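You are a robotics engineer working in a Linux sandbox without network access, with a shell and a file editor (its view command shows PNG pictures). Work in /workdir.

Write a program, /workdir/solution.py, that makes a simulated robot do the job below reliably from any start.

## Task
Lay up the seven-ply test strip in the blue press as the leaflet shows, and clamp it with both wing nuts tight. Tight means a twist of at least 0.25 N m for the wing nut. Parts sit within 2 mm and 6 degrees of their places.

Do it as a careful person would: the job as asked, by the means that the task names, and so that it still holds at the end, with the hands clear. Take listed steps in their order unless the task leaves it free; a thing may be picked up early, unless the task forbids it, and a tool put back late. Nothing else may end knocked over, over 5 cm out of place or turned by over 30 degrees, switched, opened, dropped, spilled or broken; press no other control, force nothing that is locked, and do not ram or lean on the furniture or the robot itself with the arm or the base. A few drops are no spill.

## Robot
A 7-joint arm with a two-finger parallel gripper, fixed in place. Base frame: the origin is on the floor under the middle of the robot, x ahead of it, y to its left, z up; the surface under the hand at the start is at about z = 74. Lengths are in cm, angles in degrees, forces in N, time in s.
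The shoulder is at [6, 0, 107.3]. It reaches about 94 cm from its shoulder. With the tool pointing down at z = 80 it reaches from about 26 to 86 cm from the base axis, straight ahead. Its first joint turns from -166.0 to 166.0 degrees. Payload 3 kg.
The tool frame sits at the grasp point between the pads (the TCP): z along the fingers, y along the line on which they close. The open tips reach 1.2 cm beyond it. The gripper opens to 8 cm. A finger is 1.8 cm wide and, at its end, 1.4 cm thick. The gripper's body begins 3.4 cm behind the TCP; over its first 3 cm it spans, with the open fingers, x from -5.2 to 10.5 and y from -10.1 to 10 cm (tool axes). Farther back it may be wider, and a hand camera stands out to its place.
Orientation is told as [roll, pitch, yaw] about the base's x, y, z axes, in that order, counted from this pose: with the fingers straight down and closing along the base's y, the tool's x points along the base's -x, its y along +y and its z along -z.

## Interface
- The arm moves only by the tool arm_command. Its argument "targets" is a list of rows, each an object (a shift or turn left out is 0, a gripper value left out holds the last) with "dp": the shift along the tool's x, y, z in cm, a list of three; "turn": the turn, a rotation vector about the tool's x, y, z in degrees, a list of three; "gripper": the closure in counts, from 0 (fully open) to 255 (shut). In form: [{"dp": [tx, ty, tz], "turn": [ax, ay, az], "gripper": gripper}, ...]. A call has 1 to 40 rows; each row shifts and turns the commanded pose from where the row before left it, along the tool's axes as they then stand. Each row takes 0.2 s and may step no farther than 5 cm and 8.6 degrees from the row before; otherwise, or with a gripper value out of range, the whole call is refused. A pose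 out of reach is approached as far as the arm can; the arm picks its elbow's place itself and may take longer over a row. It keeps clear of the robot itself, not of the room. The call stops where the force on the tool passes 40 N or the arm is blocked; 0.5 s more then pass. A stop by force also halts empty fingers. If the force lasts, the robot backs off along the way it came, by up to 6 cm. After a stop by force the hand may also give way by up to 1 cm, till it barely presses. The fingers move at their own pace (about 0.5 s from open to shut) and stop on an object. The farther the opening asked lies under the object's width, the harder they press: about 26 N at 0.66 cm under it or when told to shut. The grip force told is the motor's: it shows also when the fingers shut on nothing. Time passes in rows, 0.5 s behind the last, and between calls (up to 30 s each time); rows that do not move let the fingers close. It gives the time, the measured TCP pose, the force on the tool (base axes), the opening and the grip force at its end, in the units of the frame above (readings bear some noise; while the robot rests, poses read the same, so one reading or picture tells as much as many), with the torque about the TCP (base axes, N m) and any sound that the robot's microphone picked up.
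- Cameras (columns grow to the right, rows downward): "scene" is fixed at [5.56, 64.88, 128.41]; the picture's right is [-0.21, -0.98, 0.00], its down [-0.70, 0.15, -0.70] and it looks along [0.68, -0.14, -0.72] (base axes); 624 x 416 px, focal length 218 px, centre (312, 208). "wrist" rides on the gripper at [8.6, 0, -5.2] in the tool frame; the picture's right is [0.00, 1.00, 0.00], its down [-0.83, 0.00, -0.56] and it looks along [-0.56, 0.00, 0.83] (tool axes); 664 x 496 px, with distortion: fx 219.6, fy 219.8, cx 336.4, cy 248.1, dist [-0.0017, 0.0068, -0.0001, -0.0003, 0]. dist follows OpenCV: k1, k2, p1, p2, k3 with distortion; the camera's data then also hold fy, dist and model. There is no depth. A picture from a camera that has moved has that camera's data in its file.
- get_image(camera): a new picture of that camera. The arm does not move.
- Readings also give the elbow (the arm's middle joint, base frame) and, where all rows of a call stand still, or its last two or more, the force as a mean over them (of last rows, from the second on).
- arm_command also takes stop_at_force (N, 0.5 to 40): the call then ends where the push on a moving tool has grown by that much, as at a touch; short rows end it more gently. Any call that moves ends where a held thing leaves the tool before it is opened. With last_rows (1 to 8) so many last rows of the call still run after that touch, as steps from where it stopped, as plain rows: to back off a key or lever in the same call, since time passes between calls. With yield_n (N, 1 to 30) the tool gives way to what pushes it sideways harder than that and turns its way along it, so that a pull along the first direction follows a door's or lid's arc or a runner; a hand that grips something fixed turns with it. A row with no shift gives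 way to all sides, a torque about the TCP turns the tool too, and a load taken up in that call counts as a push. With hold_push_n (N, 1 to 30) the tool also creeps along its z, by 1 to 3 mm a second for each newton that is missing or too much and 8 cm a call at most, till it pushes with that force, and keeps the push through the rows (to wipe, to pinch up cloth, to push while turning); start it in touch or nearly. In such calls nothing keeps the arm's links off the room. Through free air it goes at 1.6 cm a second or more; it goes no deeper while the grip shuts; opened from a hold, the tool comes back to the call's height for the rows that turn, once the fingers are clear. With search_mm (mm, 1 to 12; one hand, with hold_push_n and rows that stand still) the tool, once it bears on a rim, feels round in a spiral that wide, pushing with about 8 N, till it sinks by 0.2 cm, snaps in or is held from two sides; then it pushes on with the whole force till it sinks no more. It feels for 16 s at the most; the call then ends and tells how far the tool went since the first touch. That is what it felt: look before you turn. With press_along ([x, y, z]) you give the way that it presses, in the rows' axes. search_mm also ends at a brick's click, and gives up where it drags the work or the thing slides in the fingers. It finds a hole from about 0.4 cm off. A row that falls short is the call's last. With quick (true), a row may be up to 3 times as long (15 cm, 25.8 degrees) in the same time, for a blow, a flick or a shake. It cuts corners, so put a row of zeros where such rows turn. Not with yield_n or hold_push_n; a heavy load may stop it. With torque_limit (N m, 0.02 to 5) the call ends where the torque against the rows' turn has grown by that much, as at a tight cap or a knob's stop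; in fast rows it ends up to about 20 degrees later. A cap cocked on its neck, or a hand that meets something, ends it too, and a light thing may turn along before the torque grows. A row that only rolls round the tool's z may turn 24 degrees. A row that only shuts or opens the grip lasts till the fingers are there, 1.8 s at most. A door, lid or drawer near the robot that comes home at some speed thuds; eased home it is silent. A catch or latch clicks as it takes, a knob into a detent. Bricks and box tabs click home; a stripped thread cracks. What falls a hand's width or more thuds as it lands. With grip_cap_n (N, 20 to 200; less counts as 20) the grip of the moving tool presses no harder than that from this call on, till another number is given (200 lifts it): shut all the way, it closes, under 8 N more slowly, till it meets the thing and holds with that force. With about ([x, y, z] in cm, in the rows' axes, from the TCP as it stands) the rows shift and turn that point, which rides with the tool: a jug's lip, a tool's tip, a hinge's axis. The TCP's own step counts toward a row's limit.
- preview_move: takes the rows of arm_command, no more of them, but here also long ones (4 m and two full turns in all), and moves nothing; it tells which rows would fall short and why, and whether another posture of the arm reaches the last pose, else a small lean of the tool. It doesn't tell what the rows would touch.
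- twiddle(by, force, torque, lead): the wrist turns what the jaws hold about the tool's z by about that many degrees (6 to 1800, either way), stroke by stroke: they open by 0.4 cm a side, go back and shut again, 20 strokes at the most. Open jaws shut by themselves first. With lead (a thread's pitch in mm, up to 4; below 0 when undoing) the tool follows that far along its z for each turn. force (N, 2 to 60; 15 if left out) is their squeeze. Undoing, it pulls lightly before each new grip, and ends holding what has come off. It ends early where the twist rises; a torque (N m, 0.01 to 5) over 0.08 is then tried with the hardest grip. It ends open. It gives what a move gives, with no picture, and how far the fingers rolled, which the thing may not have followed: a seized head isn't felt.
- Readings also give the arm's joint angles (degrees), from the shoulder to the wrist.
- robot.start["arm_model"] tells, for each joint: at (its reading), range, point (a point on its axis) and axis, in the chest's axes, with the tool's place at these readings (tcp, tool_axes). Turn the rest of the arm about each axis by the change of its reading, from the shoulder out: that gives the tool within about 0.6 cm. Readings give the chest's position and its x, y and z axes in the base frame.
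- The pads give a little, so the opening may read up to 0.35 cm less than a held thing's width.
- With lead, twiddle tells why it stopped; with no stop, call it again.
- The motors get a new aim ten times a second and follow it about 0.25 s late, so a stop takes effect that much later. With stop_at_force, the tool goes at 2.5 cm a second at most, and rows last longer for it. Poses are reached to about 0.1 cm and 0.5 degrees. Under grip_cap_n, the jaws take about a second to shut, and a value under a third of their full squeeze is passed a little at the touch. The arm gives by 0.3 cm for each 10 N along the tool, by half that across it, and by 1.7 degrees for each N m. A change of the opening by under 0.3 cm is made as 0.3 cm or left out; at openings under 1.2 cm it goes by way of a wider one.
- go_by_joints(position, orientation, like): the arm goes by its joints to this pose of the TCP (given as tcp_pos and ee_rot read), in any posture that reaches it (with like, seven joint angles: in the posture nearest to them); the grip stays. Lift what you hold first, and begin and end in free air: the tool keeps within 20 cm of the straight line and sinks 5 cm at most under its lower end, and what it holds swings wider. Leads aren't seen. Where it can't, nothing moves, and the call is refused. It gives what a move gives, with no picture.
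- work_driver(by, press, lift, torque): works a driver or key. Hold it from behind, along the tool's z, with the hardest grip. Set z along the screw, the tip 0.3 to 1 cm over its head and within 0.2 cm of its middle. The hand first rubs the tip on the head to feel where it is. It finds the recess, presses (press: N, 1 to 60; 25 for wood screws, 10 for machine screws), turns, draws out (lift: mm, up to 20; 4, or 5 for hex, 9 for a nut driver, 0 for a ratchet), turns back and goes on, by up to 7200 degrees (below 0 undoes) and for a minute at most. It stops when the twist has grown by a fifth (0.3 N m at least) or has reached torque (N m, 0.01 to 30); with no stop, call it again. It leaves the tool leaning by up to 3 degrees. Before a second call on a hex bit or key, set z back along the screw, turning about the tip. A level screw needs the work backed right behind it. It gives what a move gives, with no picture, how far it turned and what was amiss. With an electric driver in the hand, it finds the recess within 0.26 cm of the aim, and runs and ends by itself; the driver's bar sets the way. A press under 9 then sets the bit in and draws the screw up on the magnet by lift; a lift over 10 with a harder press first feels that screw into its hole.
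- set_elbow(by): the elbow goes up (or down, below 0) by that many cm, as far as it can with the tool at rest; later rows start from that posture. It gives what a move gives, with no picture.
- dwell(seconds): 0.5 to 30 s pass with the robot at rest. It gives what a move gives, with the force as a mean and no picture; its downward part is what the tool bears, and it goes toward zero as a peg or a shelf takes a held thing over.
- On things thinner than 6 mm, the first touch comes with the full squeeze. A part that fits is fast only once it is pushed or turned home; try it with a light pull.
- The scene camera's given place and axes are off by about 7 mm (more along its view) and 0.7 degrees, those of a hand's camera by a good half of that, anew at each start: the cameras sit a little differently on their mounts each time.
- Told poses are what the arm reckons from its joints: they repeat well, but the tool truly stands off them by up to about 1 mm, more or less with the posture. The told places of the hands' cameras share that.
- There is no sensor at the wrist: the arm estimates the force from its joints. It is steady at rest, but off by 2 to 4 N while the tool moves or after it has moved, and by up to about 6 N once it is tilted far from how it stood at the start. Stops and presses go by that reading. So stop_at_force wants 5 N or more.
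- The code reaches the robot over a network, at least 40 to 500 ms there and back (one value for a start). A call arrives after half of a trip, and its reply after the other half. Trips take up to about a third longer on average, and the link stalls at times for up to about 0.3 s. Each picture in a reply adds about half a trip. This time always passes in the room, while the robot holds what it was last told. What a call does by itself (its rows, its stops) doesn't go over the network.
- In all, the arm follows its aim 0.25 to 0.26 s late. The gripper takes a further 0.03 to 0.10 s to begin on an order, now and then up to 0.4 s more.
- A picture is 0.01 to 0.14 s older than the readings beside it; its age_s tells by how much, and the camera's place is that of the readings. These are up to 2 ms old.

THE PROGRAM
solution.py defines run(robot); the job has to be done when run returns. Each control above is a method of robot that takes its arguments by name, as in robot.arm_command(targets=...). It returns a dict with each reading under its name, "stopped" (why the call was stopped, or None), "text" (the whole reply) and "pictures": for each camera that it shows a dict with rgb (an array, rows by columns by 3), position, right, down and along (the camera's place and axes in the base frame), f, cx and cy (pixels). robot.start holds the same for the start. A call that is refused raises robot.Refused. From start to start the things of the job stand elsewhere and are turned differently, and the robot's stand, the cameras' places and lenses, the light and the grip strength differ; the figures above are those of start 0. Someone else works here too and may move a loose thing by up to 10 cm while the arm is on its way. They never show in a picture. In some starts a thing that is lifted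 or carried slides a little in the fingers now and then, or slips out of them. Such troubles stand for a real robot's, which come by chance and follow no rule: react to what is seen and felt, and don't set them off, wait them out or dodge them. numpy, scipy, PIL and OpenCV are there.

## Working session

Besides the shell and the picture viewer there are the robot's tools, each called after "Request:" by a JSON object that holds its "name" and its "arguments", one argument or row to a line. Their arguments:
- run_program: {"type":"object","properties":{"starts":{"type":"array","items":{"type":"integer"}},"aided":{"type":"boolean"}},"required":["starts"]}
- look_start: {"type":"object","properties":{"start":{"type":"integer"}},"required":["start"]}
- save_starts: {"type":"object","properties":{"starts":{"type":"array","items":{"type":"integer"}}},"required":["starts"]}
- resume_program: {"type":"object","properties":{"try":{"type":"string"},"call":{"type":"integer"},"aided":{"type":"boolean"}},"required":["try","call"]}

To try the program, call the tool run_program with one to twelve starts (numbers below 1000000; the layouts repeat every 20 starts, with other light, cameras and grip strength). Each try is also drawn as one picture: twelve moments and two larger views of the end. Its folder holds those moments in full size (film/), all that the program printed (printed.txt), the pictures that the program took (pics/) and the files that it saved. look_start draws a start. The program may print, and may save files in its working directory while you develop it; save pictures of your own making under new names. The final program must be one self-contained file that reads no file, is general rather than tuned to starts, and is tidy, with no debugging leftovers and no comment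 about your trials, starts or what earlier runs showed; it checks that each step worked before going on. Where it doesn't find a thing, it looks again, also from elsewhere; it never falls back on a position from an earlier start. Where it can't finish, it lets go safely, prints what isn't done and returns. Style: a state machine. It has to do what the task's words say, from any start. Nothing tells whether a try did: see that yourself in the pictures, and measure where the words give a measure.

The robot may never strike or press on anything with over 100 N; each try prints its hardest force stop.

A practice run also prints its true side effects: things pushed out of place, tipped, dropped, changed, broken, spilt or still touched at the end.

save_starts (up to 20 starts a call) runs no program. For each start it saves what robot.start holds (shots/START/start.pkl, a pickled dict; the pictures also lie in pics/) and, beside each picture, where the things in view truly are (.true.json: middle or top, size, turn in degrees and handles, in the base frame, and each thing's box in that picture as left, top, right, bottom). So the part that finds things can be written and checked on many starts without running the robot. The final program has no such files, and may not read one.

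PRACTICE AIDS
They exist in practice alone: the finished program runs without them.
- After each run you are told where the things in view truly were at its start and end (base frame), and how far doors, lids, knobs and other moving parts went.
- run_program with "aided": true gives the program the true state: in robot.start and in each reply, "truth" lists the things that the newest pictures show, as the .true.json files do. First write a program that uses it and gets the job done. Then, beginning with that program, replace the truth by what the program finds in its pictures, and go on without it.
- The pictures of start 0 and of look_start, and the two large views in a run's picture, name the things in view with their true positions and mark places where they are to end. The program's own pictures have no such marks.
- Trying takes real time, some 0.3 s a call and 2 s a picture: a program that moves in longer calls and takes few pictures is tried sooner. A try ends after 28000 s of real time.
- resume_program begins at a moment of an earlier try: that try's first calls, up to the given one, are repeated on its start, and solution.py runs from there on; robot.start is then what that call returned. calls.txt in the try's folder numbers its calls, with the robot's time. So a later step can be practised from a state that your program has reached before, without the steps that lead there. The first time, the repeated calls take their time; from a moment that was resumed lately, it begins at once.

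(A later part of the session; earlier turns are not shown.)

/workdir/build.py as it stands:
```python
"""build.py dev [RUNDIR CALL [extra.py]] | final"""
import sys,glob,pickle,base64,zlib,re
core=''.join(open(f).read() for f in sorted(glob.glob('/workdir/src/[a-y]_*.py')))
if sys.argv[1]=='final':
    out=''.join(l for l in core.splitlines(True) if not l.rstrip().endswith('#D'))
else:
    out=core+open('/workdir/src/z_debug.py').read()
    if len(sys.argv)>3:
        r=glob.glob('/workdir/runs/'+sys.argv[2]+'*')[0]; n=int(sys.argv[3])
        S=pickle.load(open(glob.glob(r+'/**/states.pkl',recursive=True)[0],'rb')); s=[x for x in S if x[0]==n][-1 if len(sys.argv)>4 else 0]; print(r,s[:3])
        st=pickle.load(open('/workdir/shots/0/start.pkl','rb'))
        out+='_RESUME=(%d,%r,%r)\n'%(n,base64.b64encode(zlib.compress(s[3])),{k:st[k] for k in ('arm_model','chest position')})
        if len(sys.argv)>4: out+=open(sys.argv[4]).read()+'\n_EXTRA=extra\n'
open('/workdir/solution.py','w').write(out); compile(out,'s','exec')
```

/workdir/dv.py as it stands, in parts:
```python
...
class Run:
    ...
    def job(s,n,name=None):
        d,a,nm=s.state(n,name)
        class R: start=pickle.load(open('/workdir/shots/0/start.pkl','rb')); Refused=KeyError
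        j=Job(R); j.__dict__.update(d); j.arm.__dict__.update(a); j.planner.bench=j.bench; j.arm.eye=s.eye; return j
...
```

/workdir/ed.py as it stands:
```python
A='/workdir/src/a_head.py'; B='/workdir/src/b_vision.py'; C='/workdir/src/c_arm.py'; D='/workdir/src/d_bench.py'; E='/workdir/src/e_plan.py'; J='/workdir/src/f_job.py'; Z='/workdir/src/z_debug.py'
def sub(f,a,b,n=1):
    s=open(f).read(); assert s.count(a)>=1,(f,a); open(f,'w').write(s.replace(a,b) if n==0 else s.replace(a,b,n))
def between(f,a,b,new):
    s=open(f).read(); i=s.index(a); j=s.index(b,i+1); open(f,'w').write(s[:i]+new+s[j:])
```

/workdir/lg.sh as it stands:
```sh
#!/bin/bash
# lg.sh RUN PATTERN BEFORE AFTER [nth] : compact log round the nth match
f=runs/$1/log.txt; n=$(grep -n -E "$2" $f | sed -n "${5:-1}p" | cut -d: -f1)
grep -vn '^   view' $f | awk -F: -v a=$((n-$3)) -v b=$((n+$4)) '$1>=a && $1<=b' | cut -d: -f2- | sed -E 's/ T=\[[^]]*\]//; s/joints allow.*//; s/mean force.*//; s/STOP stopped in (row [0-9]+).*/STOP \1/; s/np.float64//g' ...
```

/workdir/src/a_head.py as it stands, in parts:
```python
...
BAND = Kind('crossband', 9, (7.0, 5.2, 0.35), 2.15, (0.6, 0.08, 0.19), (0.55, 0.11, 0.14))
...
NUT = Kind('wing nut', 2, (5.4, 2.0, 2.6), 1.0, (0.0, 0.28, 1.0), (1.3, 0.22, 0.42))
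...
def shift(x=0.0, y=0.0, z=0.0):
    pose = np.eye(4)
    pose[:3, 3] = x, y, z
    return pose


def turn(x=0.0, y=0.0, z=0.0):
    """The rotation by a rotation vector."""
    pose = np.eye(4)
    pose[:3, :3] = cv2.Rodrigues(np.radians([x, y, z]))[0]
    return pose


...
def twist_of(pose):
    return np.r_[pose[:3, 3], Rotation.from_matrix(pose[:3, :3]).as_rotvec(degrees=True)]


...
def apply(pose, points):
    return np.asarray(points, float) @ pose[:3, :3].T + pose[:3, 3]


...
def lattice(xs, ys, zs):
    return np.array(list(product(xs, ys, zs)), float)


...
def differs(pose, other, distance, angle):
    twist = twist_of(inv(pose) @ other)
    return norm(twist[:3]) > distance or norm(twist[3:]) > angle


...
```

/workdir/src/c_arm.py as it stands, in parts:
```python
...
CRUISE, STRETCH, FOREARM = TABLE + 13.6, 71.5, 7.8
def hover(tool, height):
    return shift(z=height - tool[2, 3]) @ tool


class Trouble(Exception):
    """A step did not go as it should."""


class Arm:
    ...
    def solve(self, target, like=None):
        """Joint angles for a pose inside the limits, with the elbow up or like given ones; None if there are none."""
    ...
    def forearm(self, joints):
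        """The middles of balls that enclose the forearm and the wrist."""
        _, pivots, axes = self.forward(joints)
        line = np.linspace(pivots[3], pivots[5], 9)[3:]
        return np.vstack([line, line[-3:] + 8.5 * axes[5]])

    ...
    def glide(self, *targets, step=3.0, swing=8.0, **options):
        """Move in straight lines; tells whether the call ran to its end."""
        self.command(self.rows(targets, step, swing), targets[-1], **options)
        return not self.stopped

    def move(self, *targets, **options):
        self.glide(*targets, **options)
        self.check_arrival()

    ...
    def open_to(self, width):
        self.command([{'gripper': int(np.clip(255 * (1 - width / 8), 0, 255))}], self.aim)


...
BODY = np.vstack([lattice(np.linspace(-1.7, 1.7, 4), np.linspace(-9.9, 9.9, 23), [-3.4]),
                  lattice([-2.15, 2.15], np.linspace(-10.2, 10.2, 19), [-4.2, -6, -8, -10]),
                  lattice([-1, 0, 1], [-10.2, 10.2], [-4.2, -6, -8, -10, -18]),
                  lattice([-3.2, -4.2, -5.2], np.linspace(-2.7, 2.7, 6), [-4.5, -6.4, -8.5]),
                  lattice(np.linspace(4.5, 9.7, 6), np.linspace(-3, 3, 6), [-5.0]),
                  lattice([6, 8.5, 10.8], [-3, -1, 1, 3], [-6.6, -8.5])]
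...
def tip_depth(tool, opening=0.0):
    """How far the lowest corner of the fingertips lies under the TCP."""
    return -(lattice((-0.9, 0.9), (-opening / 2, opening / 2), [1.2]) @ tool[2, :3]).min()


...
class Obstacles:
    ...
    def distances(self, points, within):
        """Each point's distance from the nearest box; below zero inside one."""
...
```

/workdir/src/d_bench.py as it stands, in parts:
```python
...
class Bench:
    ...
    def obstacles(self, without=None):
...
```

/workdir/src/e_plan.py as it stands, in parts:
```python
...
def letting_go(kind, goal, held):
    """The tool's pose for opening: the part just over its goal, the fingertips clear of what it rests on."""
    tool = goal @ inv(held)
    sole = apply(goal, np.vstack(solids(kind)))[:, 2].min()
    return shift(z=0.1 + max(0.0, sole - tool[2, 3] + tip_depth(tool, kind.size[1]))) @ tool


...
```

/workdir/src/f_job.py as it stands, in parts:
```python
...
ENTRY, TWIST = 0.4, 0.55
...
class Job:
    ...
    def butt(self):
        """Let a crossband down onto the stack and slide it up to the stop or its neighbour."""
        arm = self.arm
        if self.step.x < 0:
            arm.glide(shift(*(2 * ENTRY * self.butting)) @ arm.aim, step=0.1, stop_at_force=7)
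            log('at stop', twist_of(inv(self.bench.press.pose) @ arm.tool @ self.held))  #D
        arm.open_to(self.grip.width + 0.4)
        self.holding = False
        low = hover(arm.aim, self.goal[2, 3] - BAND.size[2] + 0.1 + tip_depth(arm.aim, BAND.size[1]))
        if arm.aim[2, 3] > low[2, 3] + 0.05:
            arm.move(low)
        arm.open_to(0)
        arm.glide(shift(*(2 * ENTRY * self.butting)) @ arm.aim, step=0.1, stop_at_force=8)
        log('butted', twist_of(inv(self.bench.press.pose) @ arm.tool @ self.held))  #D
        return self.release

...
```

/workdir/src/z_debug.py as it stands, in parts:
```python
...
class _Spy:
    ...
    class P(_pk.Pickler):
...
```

```bash
cd /workdir; W=175 ./lg.sh 032_start205 'TROUBLE' 22 16 1; echo ------; W=175 ./lg.sh 032_start209 'TROUBLE' 22 42 1
```

```text
  locate [ 75.87  37.84  74.88  75.47 -58.73 -57.85] 0.9069302055139465 
   #509 arm t=1026 p=[74.2, 37.42, 79.12] r=[0.2, -23.9, 14.8] F=[2.5, -0.6, 0.1] w=6.90 g=0  
  locate [ 75.88  37.83  74.88  75.35 -58.61 -58.22] 0.8744960664990002 
== grasp [18 laid] after call 510 t=1026 cpu=146
   #511 arm t=1030 p=[74.21, 37.39, 75.55] r=[0.2, -23.9, 14.8] F=[1.6, 1.7, 2.5] w=6.90 g=0  
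   #512 arm t=1032 p=[74.2, 37.42, 75.56] r=[0.2, -23.9, 14.3] F=[0.1, -0.4, 1.4] w=5.30 g=30  
   #513 arm t=1034 p=[74.23, 37.4, 87.53] r=[0.2, -23.9, 14.4] F=[0.8, -0.2, 0.2] w=5.30 g=30  
== carry [18 laid] after call 513 t=1034 cpu=146
  in hand [ 0.01 -0.02 -0.03  0.    0.   -0.  ] 0.66 
   #515 go_ t=1037 p=[57.36, 30.19, 90.67] r=[-7.2, 14.5, 19.4] F=[0.8, -0.8, -0.8] w=5.30 g=30  
   #516 go_ t=1038 p=[37.66, 23.21, 87.58] r=[-0.4, 54.1, 29.0] F=[2.3, -1.7, -2.5] w=5.30 g=30  
  in hand [-0.   -0.   -0.03  0.    0.   -0.  ] 0.66 
== park [18 laid] after call 517 t=1038 cpu=146
   #518 arm t=1040 p=[37.61, 23.17, 81.5] r=[-1.1, 53.9, 28.3] F=[-1.0, -2.1, 1.0] w=5.30 g=30 STOP row 4
  TROUBLE the move was stopped: stopped in row 4: the force on the tool passed its limit at 40 N (the readings are from after the stop); the commanded pose is now the measured
== recover [18 laid] after call 518 t=1040 cpu=146
   #519 dwe t=1042 p=[37.66, 23.19, 81.48] r=[-0.7, 54.1, 28.6] F=[-2.8, -1.8, -0.6] w=5.30 g=30  
   #520 arm t=1043 p=[37.68, 23.21, 87.53] r=[-0.5, 54.3, 28.8] F=[-0.2, -2.9, -3.0] w=5.30 g=30  
== carry [18 laid] after call 520 t=1043 cpu=147
  in hand [ 0.01 -0.   -0.02  0.    0.   -0.  ] 0.66 
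   #522 go_ t=1046 p=[37.58, 23.13, 87.64] r=[0.0, 52.0, 29.7] F=[-0.4, -1.4, -3.0] w=5.30 g=30  stops so far: 1, the hardest at 40 N
  in hand [ 0.01  0.01 -0.    0.    0.   -0.  ] 0.67 
== park [18 laid] after call 523 t=1046 cpu=147
   #524 arm t=1048 p=[37.6, 23.17, 78.02] r=[-0.1, 52.1, 29.3] F=[-1.4, -0.3, -3.0] w=5.30 g=30  
   #525 arm t=1049 p=[37.56, 23.14, 76.99] r=[-0.4, 51.9, 29.2] F=[0.9, -1.7, -0.1] w=5.30 g=30 STOP row 4
   #526 arm t=1051 p=[37.57, 23.14, 76.99] r=[-0.4, 52.0, 29.2] F=[2.7, -1.3, -0.4] w=6.41 g=0  
   #527 arm t=1053 p=[37.6, 23.15, 87.61] r=[-0.4, 51.9, 29.2] F=[0.8, -2.7, -1.2] w=6.41 g=0  
------
  locate [ 63.22  33.73  74.99   0.14   0.25 128.57] 1.0 [(15, 1.0), (40, 1.0), (15, 1.0), (40, 1.0), (0, 0)]
   #359 arm t=743 p=[64.97, 31.49, 79.4] r=[0.0, 24.0, -51.4] F=[-0.8, -0.9, 1.4] w=5.98 g=0  
  locate [ 63.24  33.7   74.96   0.14   0.24 128.52] 1.0 [(30, 1.0), (80, 1.0), (30, 1.0), (80, 1.0), (0, 0)]
== grasp [13 laid] after call 360 t=743 cpu=218
   #361 arm t=746 p=[64.94, 31.52, 75.84] r=[0.0, 23.9, -51.4] F=[0.1, -0.4, 1.9] w=5.98 g=0  
   #362 arm t=747 p=[64.93, 31.51, 75.85] r=[0.0, 23.9, -51.4] F=[-0.8, -0.9, 3.0] w=5.18 g=24  
   #363 arm t=749 p=[65.02, 31.5, 87.52] r=[0.0, 23.8, -51.4] F=[-1.5, 0.7, -2.9] w=5.18 g=24  
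== carry [13 laid] after call 363 t=749 cpu=218
   #364 go_ t=751 p=[47.53, 35.24, 87.55] r=[-0.1, 23.9, -45.0] F=[0.0, -0.5, -2.4] w=5.18 g=24  stops so far: 1, the hardest at 43 N
  in hand [-0.05  0.09  0.11  0.   -3.7  -0.17] 0.98 [(15, 0.93), (26, 1.0), (0, 0), (23, 1.0), (0, 0)]
   #366 go_ t=753 p=[47.62, 35.21, 87.55] r=[-0.2, 27.5, -45.0] F=[-0.1, -0.4, -2.5] w=5.18 g=24  stops so far: 1, the hardest at 43 N
  in hand [ 0.08  0.06 -0.01  0.07 -0.57 -0.18] 1.0 [(15, 1.0), (25, 1.0), (0, 0), (23, 1.0), (0, 0)]
== lay [13 laid] after call 367 t=753 cpu=219
   #368 arm t=754 p=[47.66, 35.13, 81.48] r=[0.1, 28.3, -44.8] F=[-0.8, 0.6, -2.1] w=5.18 g=24  
   #369 arm t=756 p=[47.7, 35.08, 80.32] r=[0.1, 28.5, -44.8] F=[0.6, 0.5, 2.8] w=5.18 g=24  
  let go [-0.08 -0.02  3.59 -0.09 -0.34  0.01]
  TROUBLE the pressure plate does not go in
== recover [13 laid] after call 369 t=756 cpu=219
   #370 dwe t=757 p=[47.69, 35.06, 80.32] r=[0.1, 28.4, -44.8] F=[0.1, -0.3, 4.1] w=5.18 g=24  
   #371 arm t=759 p=[47.6, 35.12, 87.56] r=[-0.1, 28.3, -44.8] F=[-1.3, -1.3, -3.1] w=5.18 g=24  
== carry [13 laid] after call 371 t=759 cpu=219
   #372 go_ t=760 p=[47.62, 35.14, 87.59] r=[0.0, 28.3, -44.8] F=[-1.2, -1.3, -3.2] w=5.18 g=24  stops so far: 1, the hardest at 43 N
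  in hand [  0.16   0.07   0.25   0.09 -15.39  -0.19] 1.0 [(15, 1.0), (25, 1.0), (0, 0), (23, 1.0), (0, 0)]
   #374 go_ t=762 p=[47.77, 34.98, 87.55] r=[0.2, 43.4, -44.8] F=[-1.0, -1.7, -2.3] w=5.18 g=24  stops so far: 1, the hardest at 43 N
  in hand [ 0.94  0.1   1.01  0.1  -5.23 -0.2 ] 0.88 [(15, 0.8), (26, 0.92), (0, 0), (25, 0.92), (0, 0)]
   #376 go_ t=764 p=[69.4, 4.09, 87.54] r=[0.2, 48.9, -51.6] F=[-2.2, -0.9, -2.7] w=5.18 g=24  stops so far: 1, the hardest at 43 N
  in hand [-0.96  0.07 -0.84  0.07  0.13 -0.17] 1.0 [(15, 1.0), (25, 1.0), (0, 0), (23, 1.0), (0, 0)]
== park [13 laid] after call 377 t=764 cpu=220
   #378 arm t=767 p=[68.65, 5.09, 80.05] r=[0.1, 48.6, -51.7] F=[-1.1, -1.8, 0.5] w=0.00 g=17 STOP row 3
  TROUBLE the move was stopped: stopped in row 3: the held thing left the tool; the commanded pose is now the measured one
== recover [13 laid] after call 378 t=767 cpu=220
   #379 dwe t=768 p=[68.64, 5.09, 80.04] r=[0.1, 48.6, -51.7] F=[-1.1, -1.9, 0.6] w=0.00 g=17  
   #380 arm t=769 p=[68.62, 5.11, 87.57] r=[0.0, 48.6, -51.8] F=[-1.1, -1.0, -0.1] w=0.00 g=17  
== search [13 laid] after call 380 t=769 cpu=220
   #381 arm t=771 p=[68.64, 5.11, 87.58] r=[0.1, 48.6, -51.7] F=[-1.0, -0.8, 0.1] w=7.99 g=0  
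   #382 go_ t=773 p=[68.65, 5.06, 91.94] r=[-0.3, -0.1, -75.4] F=[-2.0, 0.0, 0.1] w=7.99 g=0  stops so far: 1, the hardest at 43 N
   #384 go_ t=776 p=[68.64, 5.07, 92.04] r=[-0.1, 0.0, 4.8] F=[-0.4, 0.1, 0.1] w=7.99 g=0  stops so far: 1, the hardest at 43 N
   #386 go_ t=779 p=[68.69, 5.08, 92.0] r=[0.0, -0.1, 84.6] F=[-0.6, 0.2, 0.1] w=7.99 g=0  stops so far: 1, the hardest at 43 N
  spot pressure plate 1.00 1.00 [ 66.16   7.22  76.73   0.09   0.11 125.26]
  spot pressure plate 0.71 1.00 [ 66.16   7.22  76.73   0.08   0.09 125.26]
  spot pressure plate 0.66 1.00 [ 66.16   7.22  76.73   0.08   0.1  125.26]
  spot pressure plate 0.59 1.00 [ 66.16   7.22  76.73   0.09   0.11 125.26]
  spot pressure plate 0.48 0.46 [ 66.59   7.36  77.95   9.55  -0.63 122.71]
  spot pressure plate 0.48 0.30 [ 64.04   8.23  80.19  10.19  15.01 126.31]
  spot pressure plate 0.44 1.00 [ 66.16   7.22  76.73   0.09   0.11 125.26]
  spot pressure plate 0.42 0.45 [ 66.49   7.36  77.73   7.73  -0.6  123.14]
== choose [13 laid] after call 387 t=779 cpu=229
```

```bash
cd /workdir && W=175 ./lg.sh 032_start209 'passed its limit' 14 8 1; cat > t6.py <<'E'
from dv import *
r=Run('032_start205')
j=r.job(517,'park'); b=j.bench; a=j.arm
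print('press',twist_of(b.press.pose)); print([(t.kind.name,t.middle) for t in b.waiting]); print(a.joints)
tool=letting_go(NUT,j.goal,j.held); print(twist_of(tool))
ob=b.obstacles(j.part)
for dz in (6,4,3,2,1,0):
    T=shift(z=dz)@tool; q=a.solve(T); P=apply(T,BODY); d=ob.distances(P,5); f=a.forearm(q); df=ob.distances(f,15)
    print(dz,q,d.min().round(2),BODY[d.argmin()],P[:,2].min().round(2),(df.min()-FOREARM).round(2),f[df.argmin()], f[:,2].min())
print(a.limits)
E
python t6.py; ls runs/032_start205/film; grep -n "^ *51[5-9]" runs/032_start205/calls.txt | cut -c1-200
```

```text
== carry [7 laid] after call 211 t=436 cpu=101
   #212 go_ t=440 p=[50.55, 32.14, 87.55] r=[-2.9, 0.0, -44.6] F=[-0.2, 1.2, -0.8] w=5.09 g=24  
  in hand [ 0.01  0.05  0.03  0.   -0.23  0.2 ] 1.0 [(15, 1.0), (2, 0.5), (30, 1.0), (4, 1.0), (0, 0)]
== lay [7 laid] after call 213 t=440 cpu=101
   #214 arm t=442 p=[50.37, 32.47, 80.83] r=[-3.1, 0.5, -45.1] F=[0.7, 0.3, -0.2] w=5.09 g=24  
   #215 arm t=443 p=[50.33, 32.4, 80.85] r=[-3.1, 0.5, -45.1] F=[0.8, 1.3, -0.7] w=5.09 g=24  
   #216 arm t=446 p=[50.31, 32.39, 78.2] r=[-3.1, 0.5, -45.1] F=[-0.4, 0.8, 0.1] w=5.09 g=24  
  let go [ -6.67   0.04   2.18  -0.27   0.   179.84]
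== butt [7 laid] after call 216 t=446 cpu=101
   #217 arm t=448 p=[50.64, 32.08, 78.22] r=[-3.1, 0.5, -45.1] F=[-1.4, 1.5, -0.3] w=5.09 g=24 STOP row 9
  at stop [ -7.12   0.02   2.2   -0.27   0.   179.84]
   #218 arm t=450 p=[50.63, 32.08, 78.22] r=[-3.1, 0.5, -45.1] F=[-0.7, 0.8, -0.1] w=5.59 g=0  
   #219 arm t=451 p=[51.89, 33.2, 79.45] r=[-0.5, 0.1, -45.0] F=[-0.2, 0.9, 0.5] w=1.22 g=0 STOP row 1
   #220 arm t=453 p=[52.51, 32.75, 79.47] r=[-0.8, -0.1, -45.0] F=[-0.2, 0.6, 0.1] w=1.22 g=0  
  butted [ -7.97  -1.78   3.45   0.68   3.61 179.9 ]
== release [7 laid] after call 220 t=453 cpu=101
   #221 arm t=454 p=[52.5, 32.74, 79.46] r=[-0.8, -0.1, -45.0] F=[-0.2, 0.6, 0.1] w=6.19 g=0  
   #222 arm t=456 p=[52.49, 32.75, 87.64] r=[-0.9, -0.1, -44.9] F=[-1.1, -0.4, -0.8] w=6.19 g=0  
== inspect [7 laid] after call 222 t=456 cpu=101
   #223 go_ t=457 p=[48.99, 33.8, 87.63] r=[-0.2, -0.1, -45.0] F=[-0.6, 0.4, 0.6] w=6.19 g=0  stops so far: 1, the hardest at 43 N
   #224 arm t=458 p=[49.0, 33.8, 87.63] r=[-0.2, 0.0, -45.0] F=[-0.4, 0.6, 0.7] w=0.00 g=17  
press [53.46  9.06 75.79  0.    0.   90.1 ]
[('wing nut', array([74.72, 37.53, 74.88])), ('nut board', array([61.68, 46.28, 74.66]))]
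[ 33.2  25.2   1.  117.5   3.5  91.3   3.5]
[  37.65   23.18   76.09   32.17 -122.63   16.63]
6 [ 34.28  31.81   0.   116.72   3.81  85.47   2.65] 1.56 [ -2.15  -7.93 -10.  ] 80.51 7.2 [ 33.95  19.05 119.13] 101.34852773889583
4 [ 34.3   34.4    0.   116.1    3.84  83.52   2.53] 1.51 [ -2.15  -7.93 -10.  ] 78.51 7.2 [ 34.46  19.4  117.7 ] 99.34917058562255
3 [ 34.31  35.7    0.   115.76   3.86  82.54   2.47] 1.36 [ -2.15 -10.2  -10.  ] 77.51 6.37 [47.91 28.59 98.34] 98.34393873050054
2 [ 34.32  37.04   0.   115.34   3.87  81.63   2.41] 0.66 [ -2.15 -10.2  -10.  ] 76.51 5.51 [47.91 28.6  97.35] 97.34783691517194
1 [ 34.33  38.39   0.   114.87   3.89  80.74   2.35] 0.62 [ -2.15 -10.2  -10.  ] 75.51 4.66 [47.9  28.61 96.35] 96.35240057079145
0 [ 34.34  39.76   0.   114.37   3.91  79.88   2.3 ] 0.58 [ -2.15 -10.2   -8.  ] 74.51 3.85 [47.9  28.62 95.36] 95.35736568077766
[[-164.  164.]
 [ -99.   99.]
 [-164.  164.]
 [   6.  174.]
 [-164.  164.]
 [ -33.  179.]
 [-209.  119.]]
00_0s.png
01_63s.png
02_110s.png
03_193s.png
04_275s.png
05_380s.png
06_524s.png
07_721s.png
08_992s.png
09_1165s.png
10_1368s.png
11_1588s.png
515:515 1036.7 s go_by_joints
516:516 1038.3 s go_by_joints
517:517 1038.6 s get_image
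518:518 1040.5 s arm_command
519:519 1041.7 s dwell
```

```bash
cd /workdir && cat > p.py <<'E'
from ed import *
sub(C,"""lattice([-2.15, 2.15], np.linspace(-10.2, 10.2, 19), [-4.2, -6, -8, -10]),""","""lattice([-2.15, 2.15], np.linspace(-10.2, 10.2, 19), [-4.2, -6, -8, -10, -11.5, -13]),""")
sub(C,'''class Trouble(Exception):''','''def squared(tool):
    """The pose turned about its fingertips so that they close on a level line."""
    tips, closing = apply(tool, (0, 0, 1.2)), tool[:3, 1]
    return shift(*tips) @ turn(*np.degrees(np.cross(closing, closing * (1, 1, 0)))) @ shift(*-tips) @ tool


class Trouble(Exception):''')
sub(J,"""        low = hover(arm.aim, self.goal[2, 3] - BAND.size[2] + 0.1 + tip_depth(arm.aim, BAND.size[1]))
        if arm.aim[2, 3] > low[2, 3] + 0.05:
            arm.move(low)
        arm.open_to(0)
        arm.glide(shift(*(2 * ENTRY * self.butting)) @ arm.aim, step=0.1, stop_at_force=8)
""","""        low = squared(arm.aim)
        low = hover(low, self.goal[2, 3] - BAND.size[2] + 0.1 + tip_depth(low))
        if differs(arm.aim, low, 0.05, 1.0):
            arm.move(low)
        arm.open_to(0)
        if abs(arm.opening - self.grip.width) < 0.4:
            arm.glide(shift(*(2 * ENTRY * self.butting)) @ arm.aim, step=0.1, stop_at_force=8)
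""")
E
python p.py; for s in 204 224; do for k in 1 2 3; do grep -q TROUBLE runs/032_start$s/log.txt && [ $(grep -c TROUBLE runs/032_start$s/log.txt) -ge $k ] && { W=150 ./lg.sh 032_start$s 'TROUBLE' 9 0 $k; echo --; }; done; done; grep -h -E "^== drag|grip core" runs/032_start2{04,24}/log.txt | grep -v None | cut -c1-130
```

```text
  locate [ 36.38  33.27  74.96  -0.19  -0.   139.43] 1.0 [(15, 1.0), (40, 1.0), (15, 1.0), (40, 1.0), (0, 0)]
   #363 arm t=705 p=[37.49, 32.24, 78.8] r=[0.0, 0.1, 139.5] F=[1.0, 1.4, 2.3] w=6.57 g=0  
  locate [ 36.37  33.29  74.92  -0.06  -0.33 139.45] 1.0 [(30, 1.0), (80, 1.0), (30, 1.0), (80, 1.0), (0, 0)]
== grasp [13 laid] after call 364 t=705 cpu=158
   #365 arm t=708 p=[37.5, 32.36, 75.37] r=[-0.1, 0.1, 139.5] F=[-0.6, 2.1, 0.7] w=6.57 g=0  
   #366 arm t=710 p=[37.5, 32.35, 75.38] r=[-0.1, 0.1, 139.5] F=[0.7, 1.3, 1.9] w=5.17 g=35  
   #367 arm t=712 p=[37.47, 32.31, 85.53] r=[0.0, 0.2, 139.6] F=[-0.7, 1.8, 1.4] w=0.00 g=26 STOP row 6
  TROUBLE the move was stopped: stopped in row 6: the held thing left the tool; the commanded pose is now the measured one
--
  locate [ 36.58  33.48  74.98  -0.27  -0.77 142.09] 1.0 [(15, 1.0), (40, 1.0), (15, 1.0), (40, 1.0), (0, 0)]
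   #380 arm t=734 p=[35.43, 34.39, 78.85] r=[-0.2, -0.2, -38.1] F=[0.1, 2.1, 2.8] w=6.61 g=0  
  locate [ 36.59  33.48  74.94  -0.36  -0.4  142.08] 1.0 [(30, 1.0), (80, 1.0), (30, 1.0), (80, 1.0), (0, 0)]
== grasp [13 laid] after call 381 t=734 cpu=165
   #382 arm t=736 p=[35.42, 34.44, 75.36] r=[-0.2, -0.2, -38.1] F=[0.2, 2.1, 2.6] w=6.61 g=0  
   #383 arm t=738 p=[35.41, 34.42, 75.36] r=[-0.2, -0.2, -38.2] F=[-1.5, 0.5, 4.9] w=5.17 g=35  
   #384 arm t=739 p=[35.42, 34.43, 82.77] r=[0.1, -0.2, -38.1] F=[0.2, 3.5, 1.2] w=0.00 g=15 STOP row 5
  TROUBLE the move was stopped: stopped in row 5: the held thing left the tool; the commanded pose is now the measured one
--
  locate [ 40.58  30.81  73.97  -0.78  -1.89 100.51] 0.8859774991452523 
   #598 arm t=1106 p=[40.59, 30.8, 79.14] r=[0.1, 0.0, 10.4] F=[-0.4, 2.7, 0.9] w=6.69 g=0  
  locate [ 40.57  30.78  73.95  -0.1   -0.37 100.49] 0.8717754554782171 
== grasp [18 laid] after call 599 t=1106 cpu=239
   #600 arm t=1109 p=[40.59, 30.74, 75.56] r=[0.1, 0.0, 10.4] F=[-0.3, 2.9, 3.0] w=6.69 g=0  
   #601 arm t=1111 p=[40.6, 30.74, 75.54] r=[0.1, -0.1, 10.4] F=[-0.1, 2.8, 2.6] w=5.32 g=35  
   #602 arm t=1112 p=[40.59, 30.79, 87.55] r=[0.0, -0.2, 10.4] F=[-1.5, 1.8, 1.7] w=0.00 g=27 STOP row 6
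  TROUBLE the move was stopped: stopped in row 6: the held thing left the tool; the commanded pose is now the measured one
--
== grasp [18 laid] after call 557 t=1093 cpu=230
   #558 arm t=1096 p=[35.15, 31.97, 75.67] r=[0.1, 47.9, -166.7] F=[0.5, 0.6, -2.6] w=6.89 g=0  
   #559 arm t=1098 p=[35.14, 31.97, 75.64] r=[0.1, 47.9, -166.7] F=[0.6, 0.5, -2.4] w=5.32 g=34  
   #560 arm t=1099 p=[35.15, 31.92, 87.53] r=[0.1, 47.8, -166.7] F=[0.8, -0.8, -3.5] w=5.32 g=34  
== carry [18 laid] after call 560 t=1099 cpu=230
  in hand [ 0.02 -0.06  0.02 -0.   -0.    0.  ] 0.88 
   #562 go_ t=1104 p=[43.76, 27.95, 88.48] r=[-0.3, 8.6, -171.7] F=[0.0, -0.1, -1.9] w=0.00 g=24 STOP the held thing left the tool; the commanded pose
  TROUBLE the move was stopped: the held thing left the tool; the commanded pose is now the measured one
--
  grip core veneer 0.11 (array([ 74.43,  10.68,  76.48,  -0.03,  -0.05, 119.92]), 6.6)
  grip core veneer 30.38 (array([ 81.43,  31.91,  76.23,  -7.37, -12.48, 118.34]), 6.6)
  grip core veneer 27.38 (array([ 81.71,  31.39,  76.23,  -7.37, -12.48, 118.34]), 6.6)
  grip core veneer 21.83 (array([ 79.49,  35.42,  76.65, -11.99,  -1.36, 118.91]), 6.6)
== drag [8 laid] after call 232 t=450 cpu=139
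  grip core veneer 5.65 (array([ 81.75,  31.53,  76.26, -12.99,  -2.89, 118.89]), 6.6)
  grip core veneer 0.11 (array([ 74.35,  10.82,  76.42,   0.02,  -0.05, 119.89]), 6.6)
  grip core veneer 30.38 (array([ 81.31,  32.02,  76.22,  -7.39, -12.5 , 118.25]), 6.6)
  grip core veneer 27.38 (array([ 81.6 ,  31.5 ,  76.22,  -7.39, -12.5 , 118.25]), 6.6)
  grip core veneer 19.35 (array([ 80.16,  34.13,  76.63, -12.01,  -1.38, 118.83]), 6.6)
== drag [8 laid] after call 232 t=453 cpu=122
  grip core veneer 27.88 (array([ 81.58,  31.9 ,  76.17,  -7.61, -12.79, 118.53]), 5.9)
  grip core veneer 22.63 (array([ 79.24,  36.09,  76.58, -12.26,  -1.67, 119.09]), 6.6)
  grip core veneer 3.69 (array([ 80.04,  32.19,  76.36, -10.42,   1.45, 118.98]), 6.6)
== drag [8 laid] after call 247 t=512 cpu=153
  grip core veneer 5.36 (array([ 80.38,  32.47,  76.13,  -3.21,  -5.28, 118.31]), 6.6)
```

```bash
cd /workdir && python build.py dev
```

```text
(no output)
```

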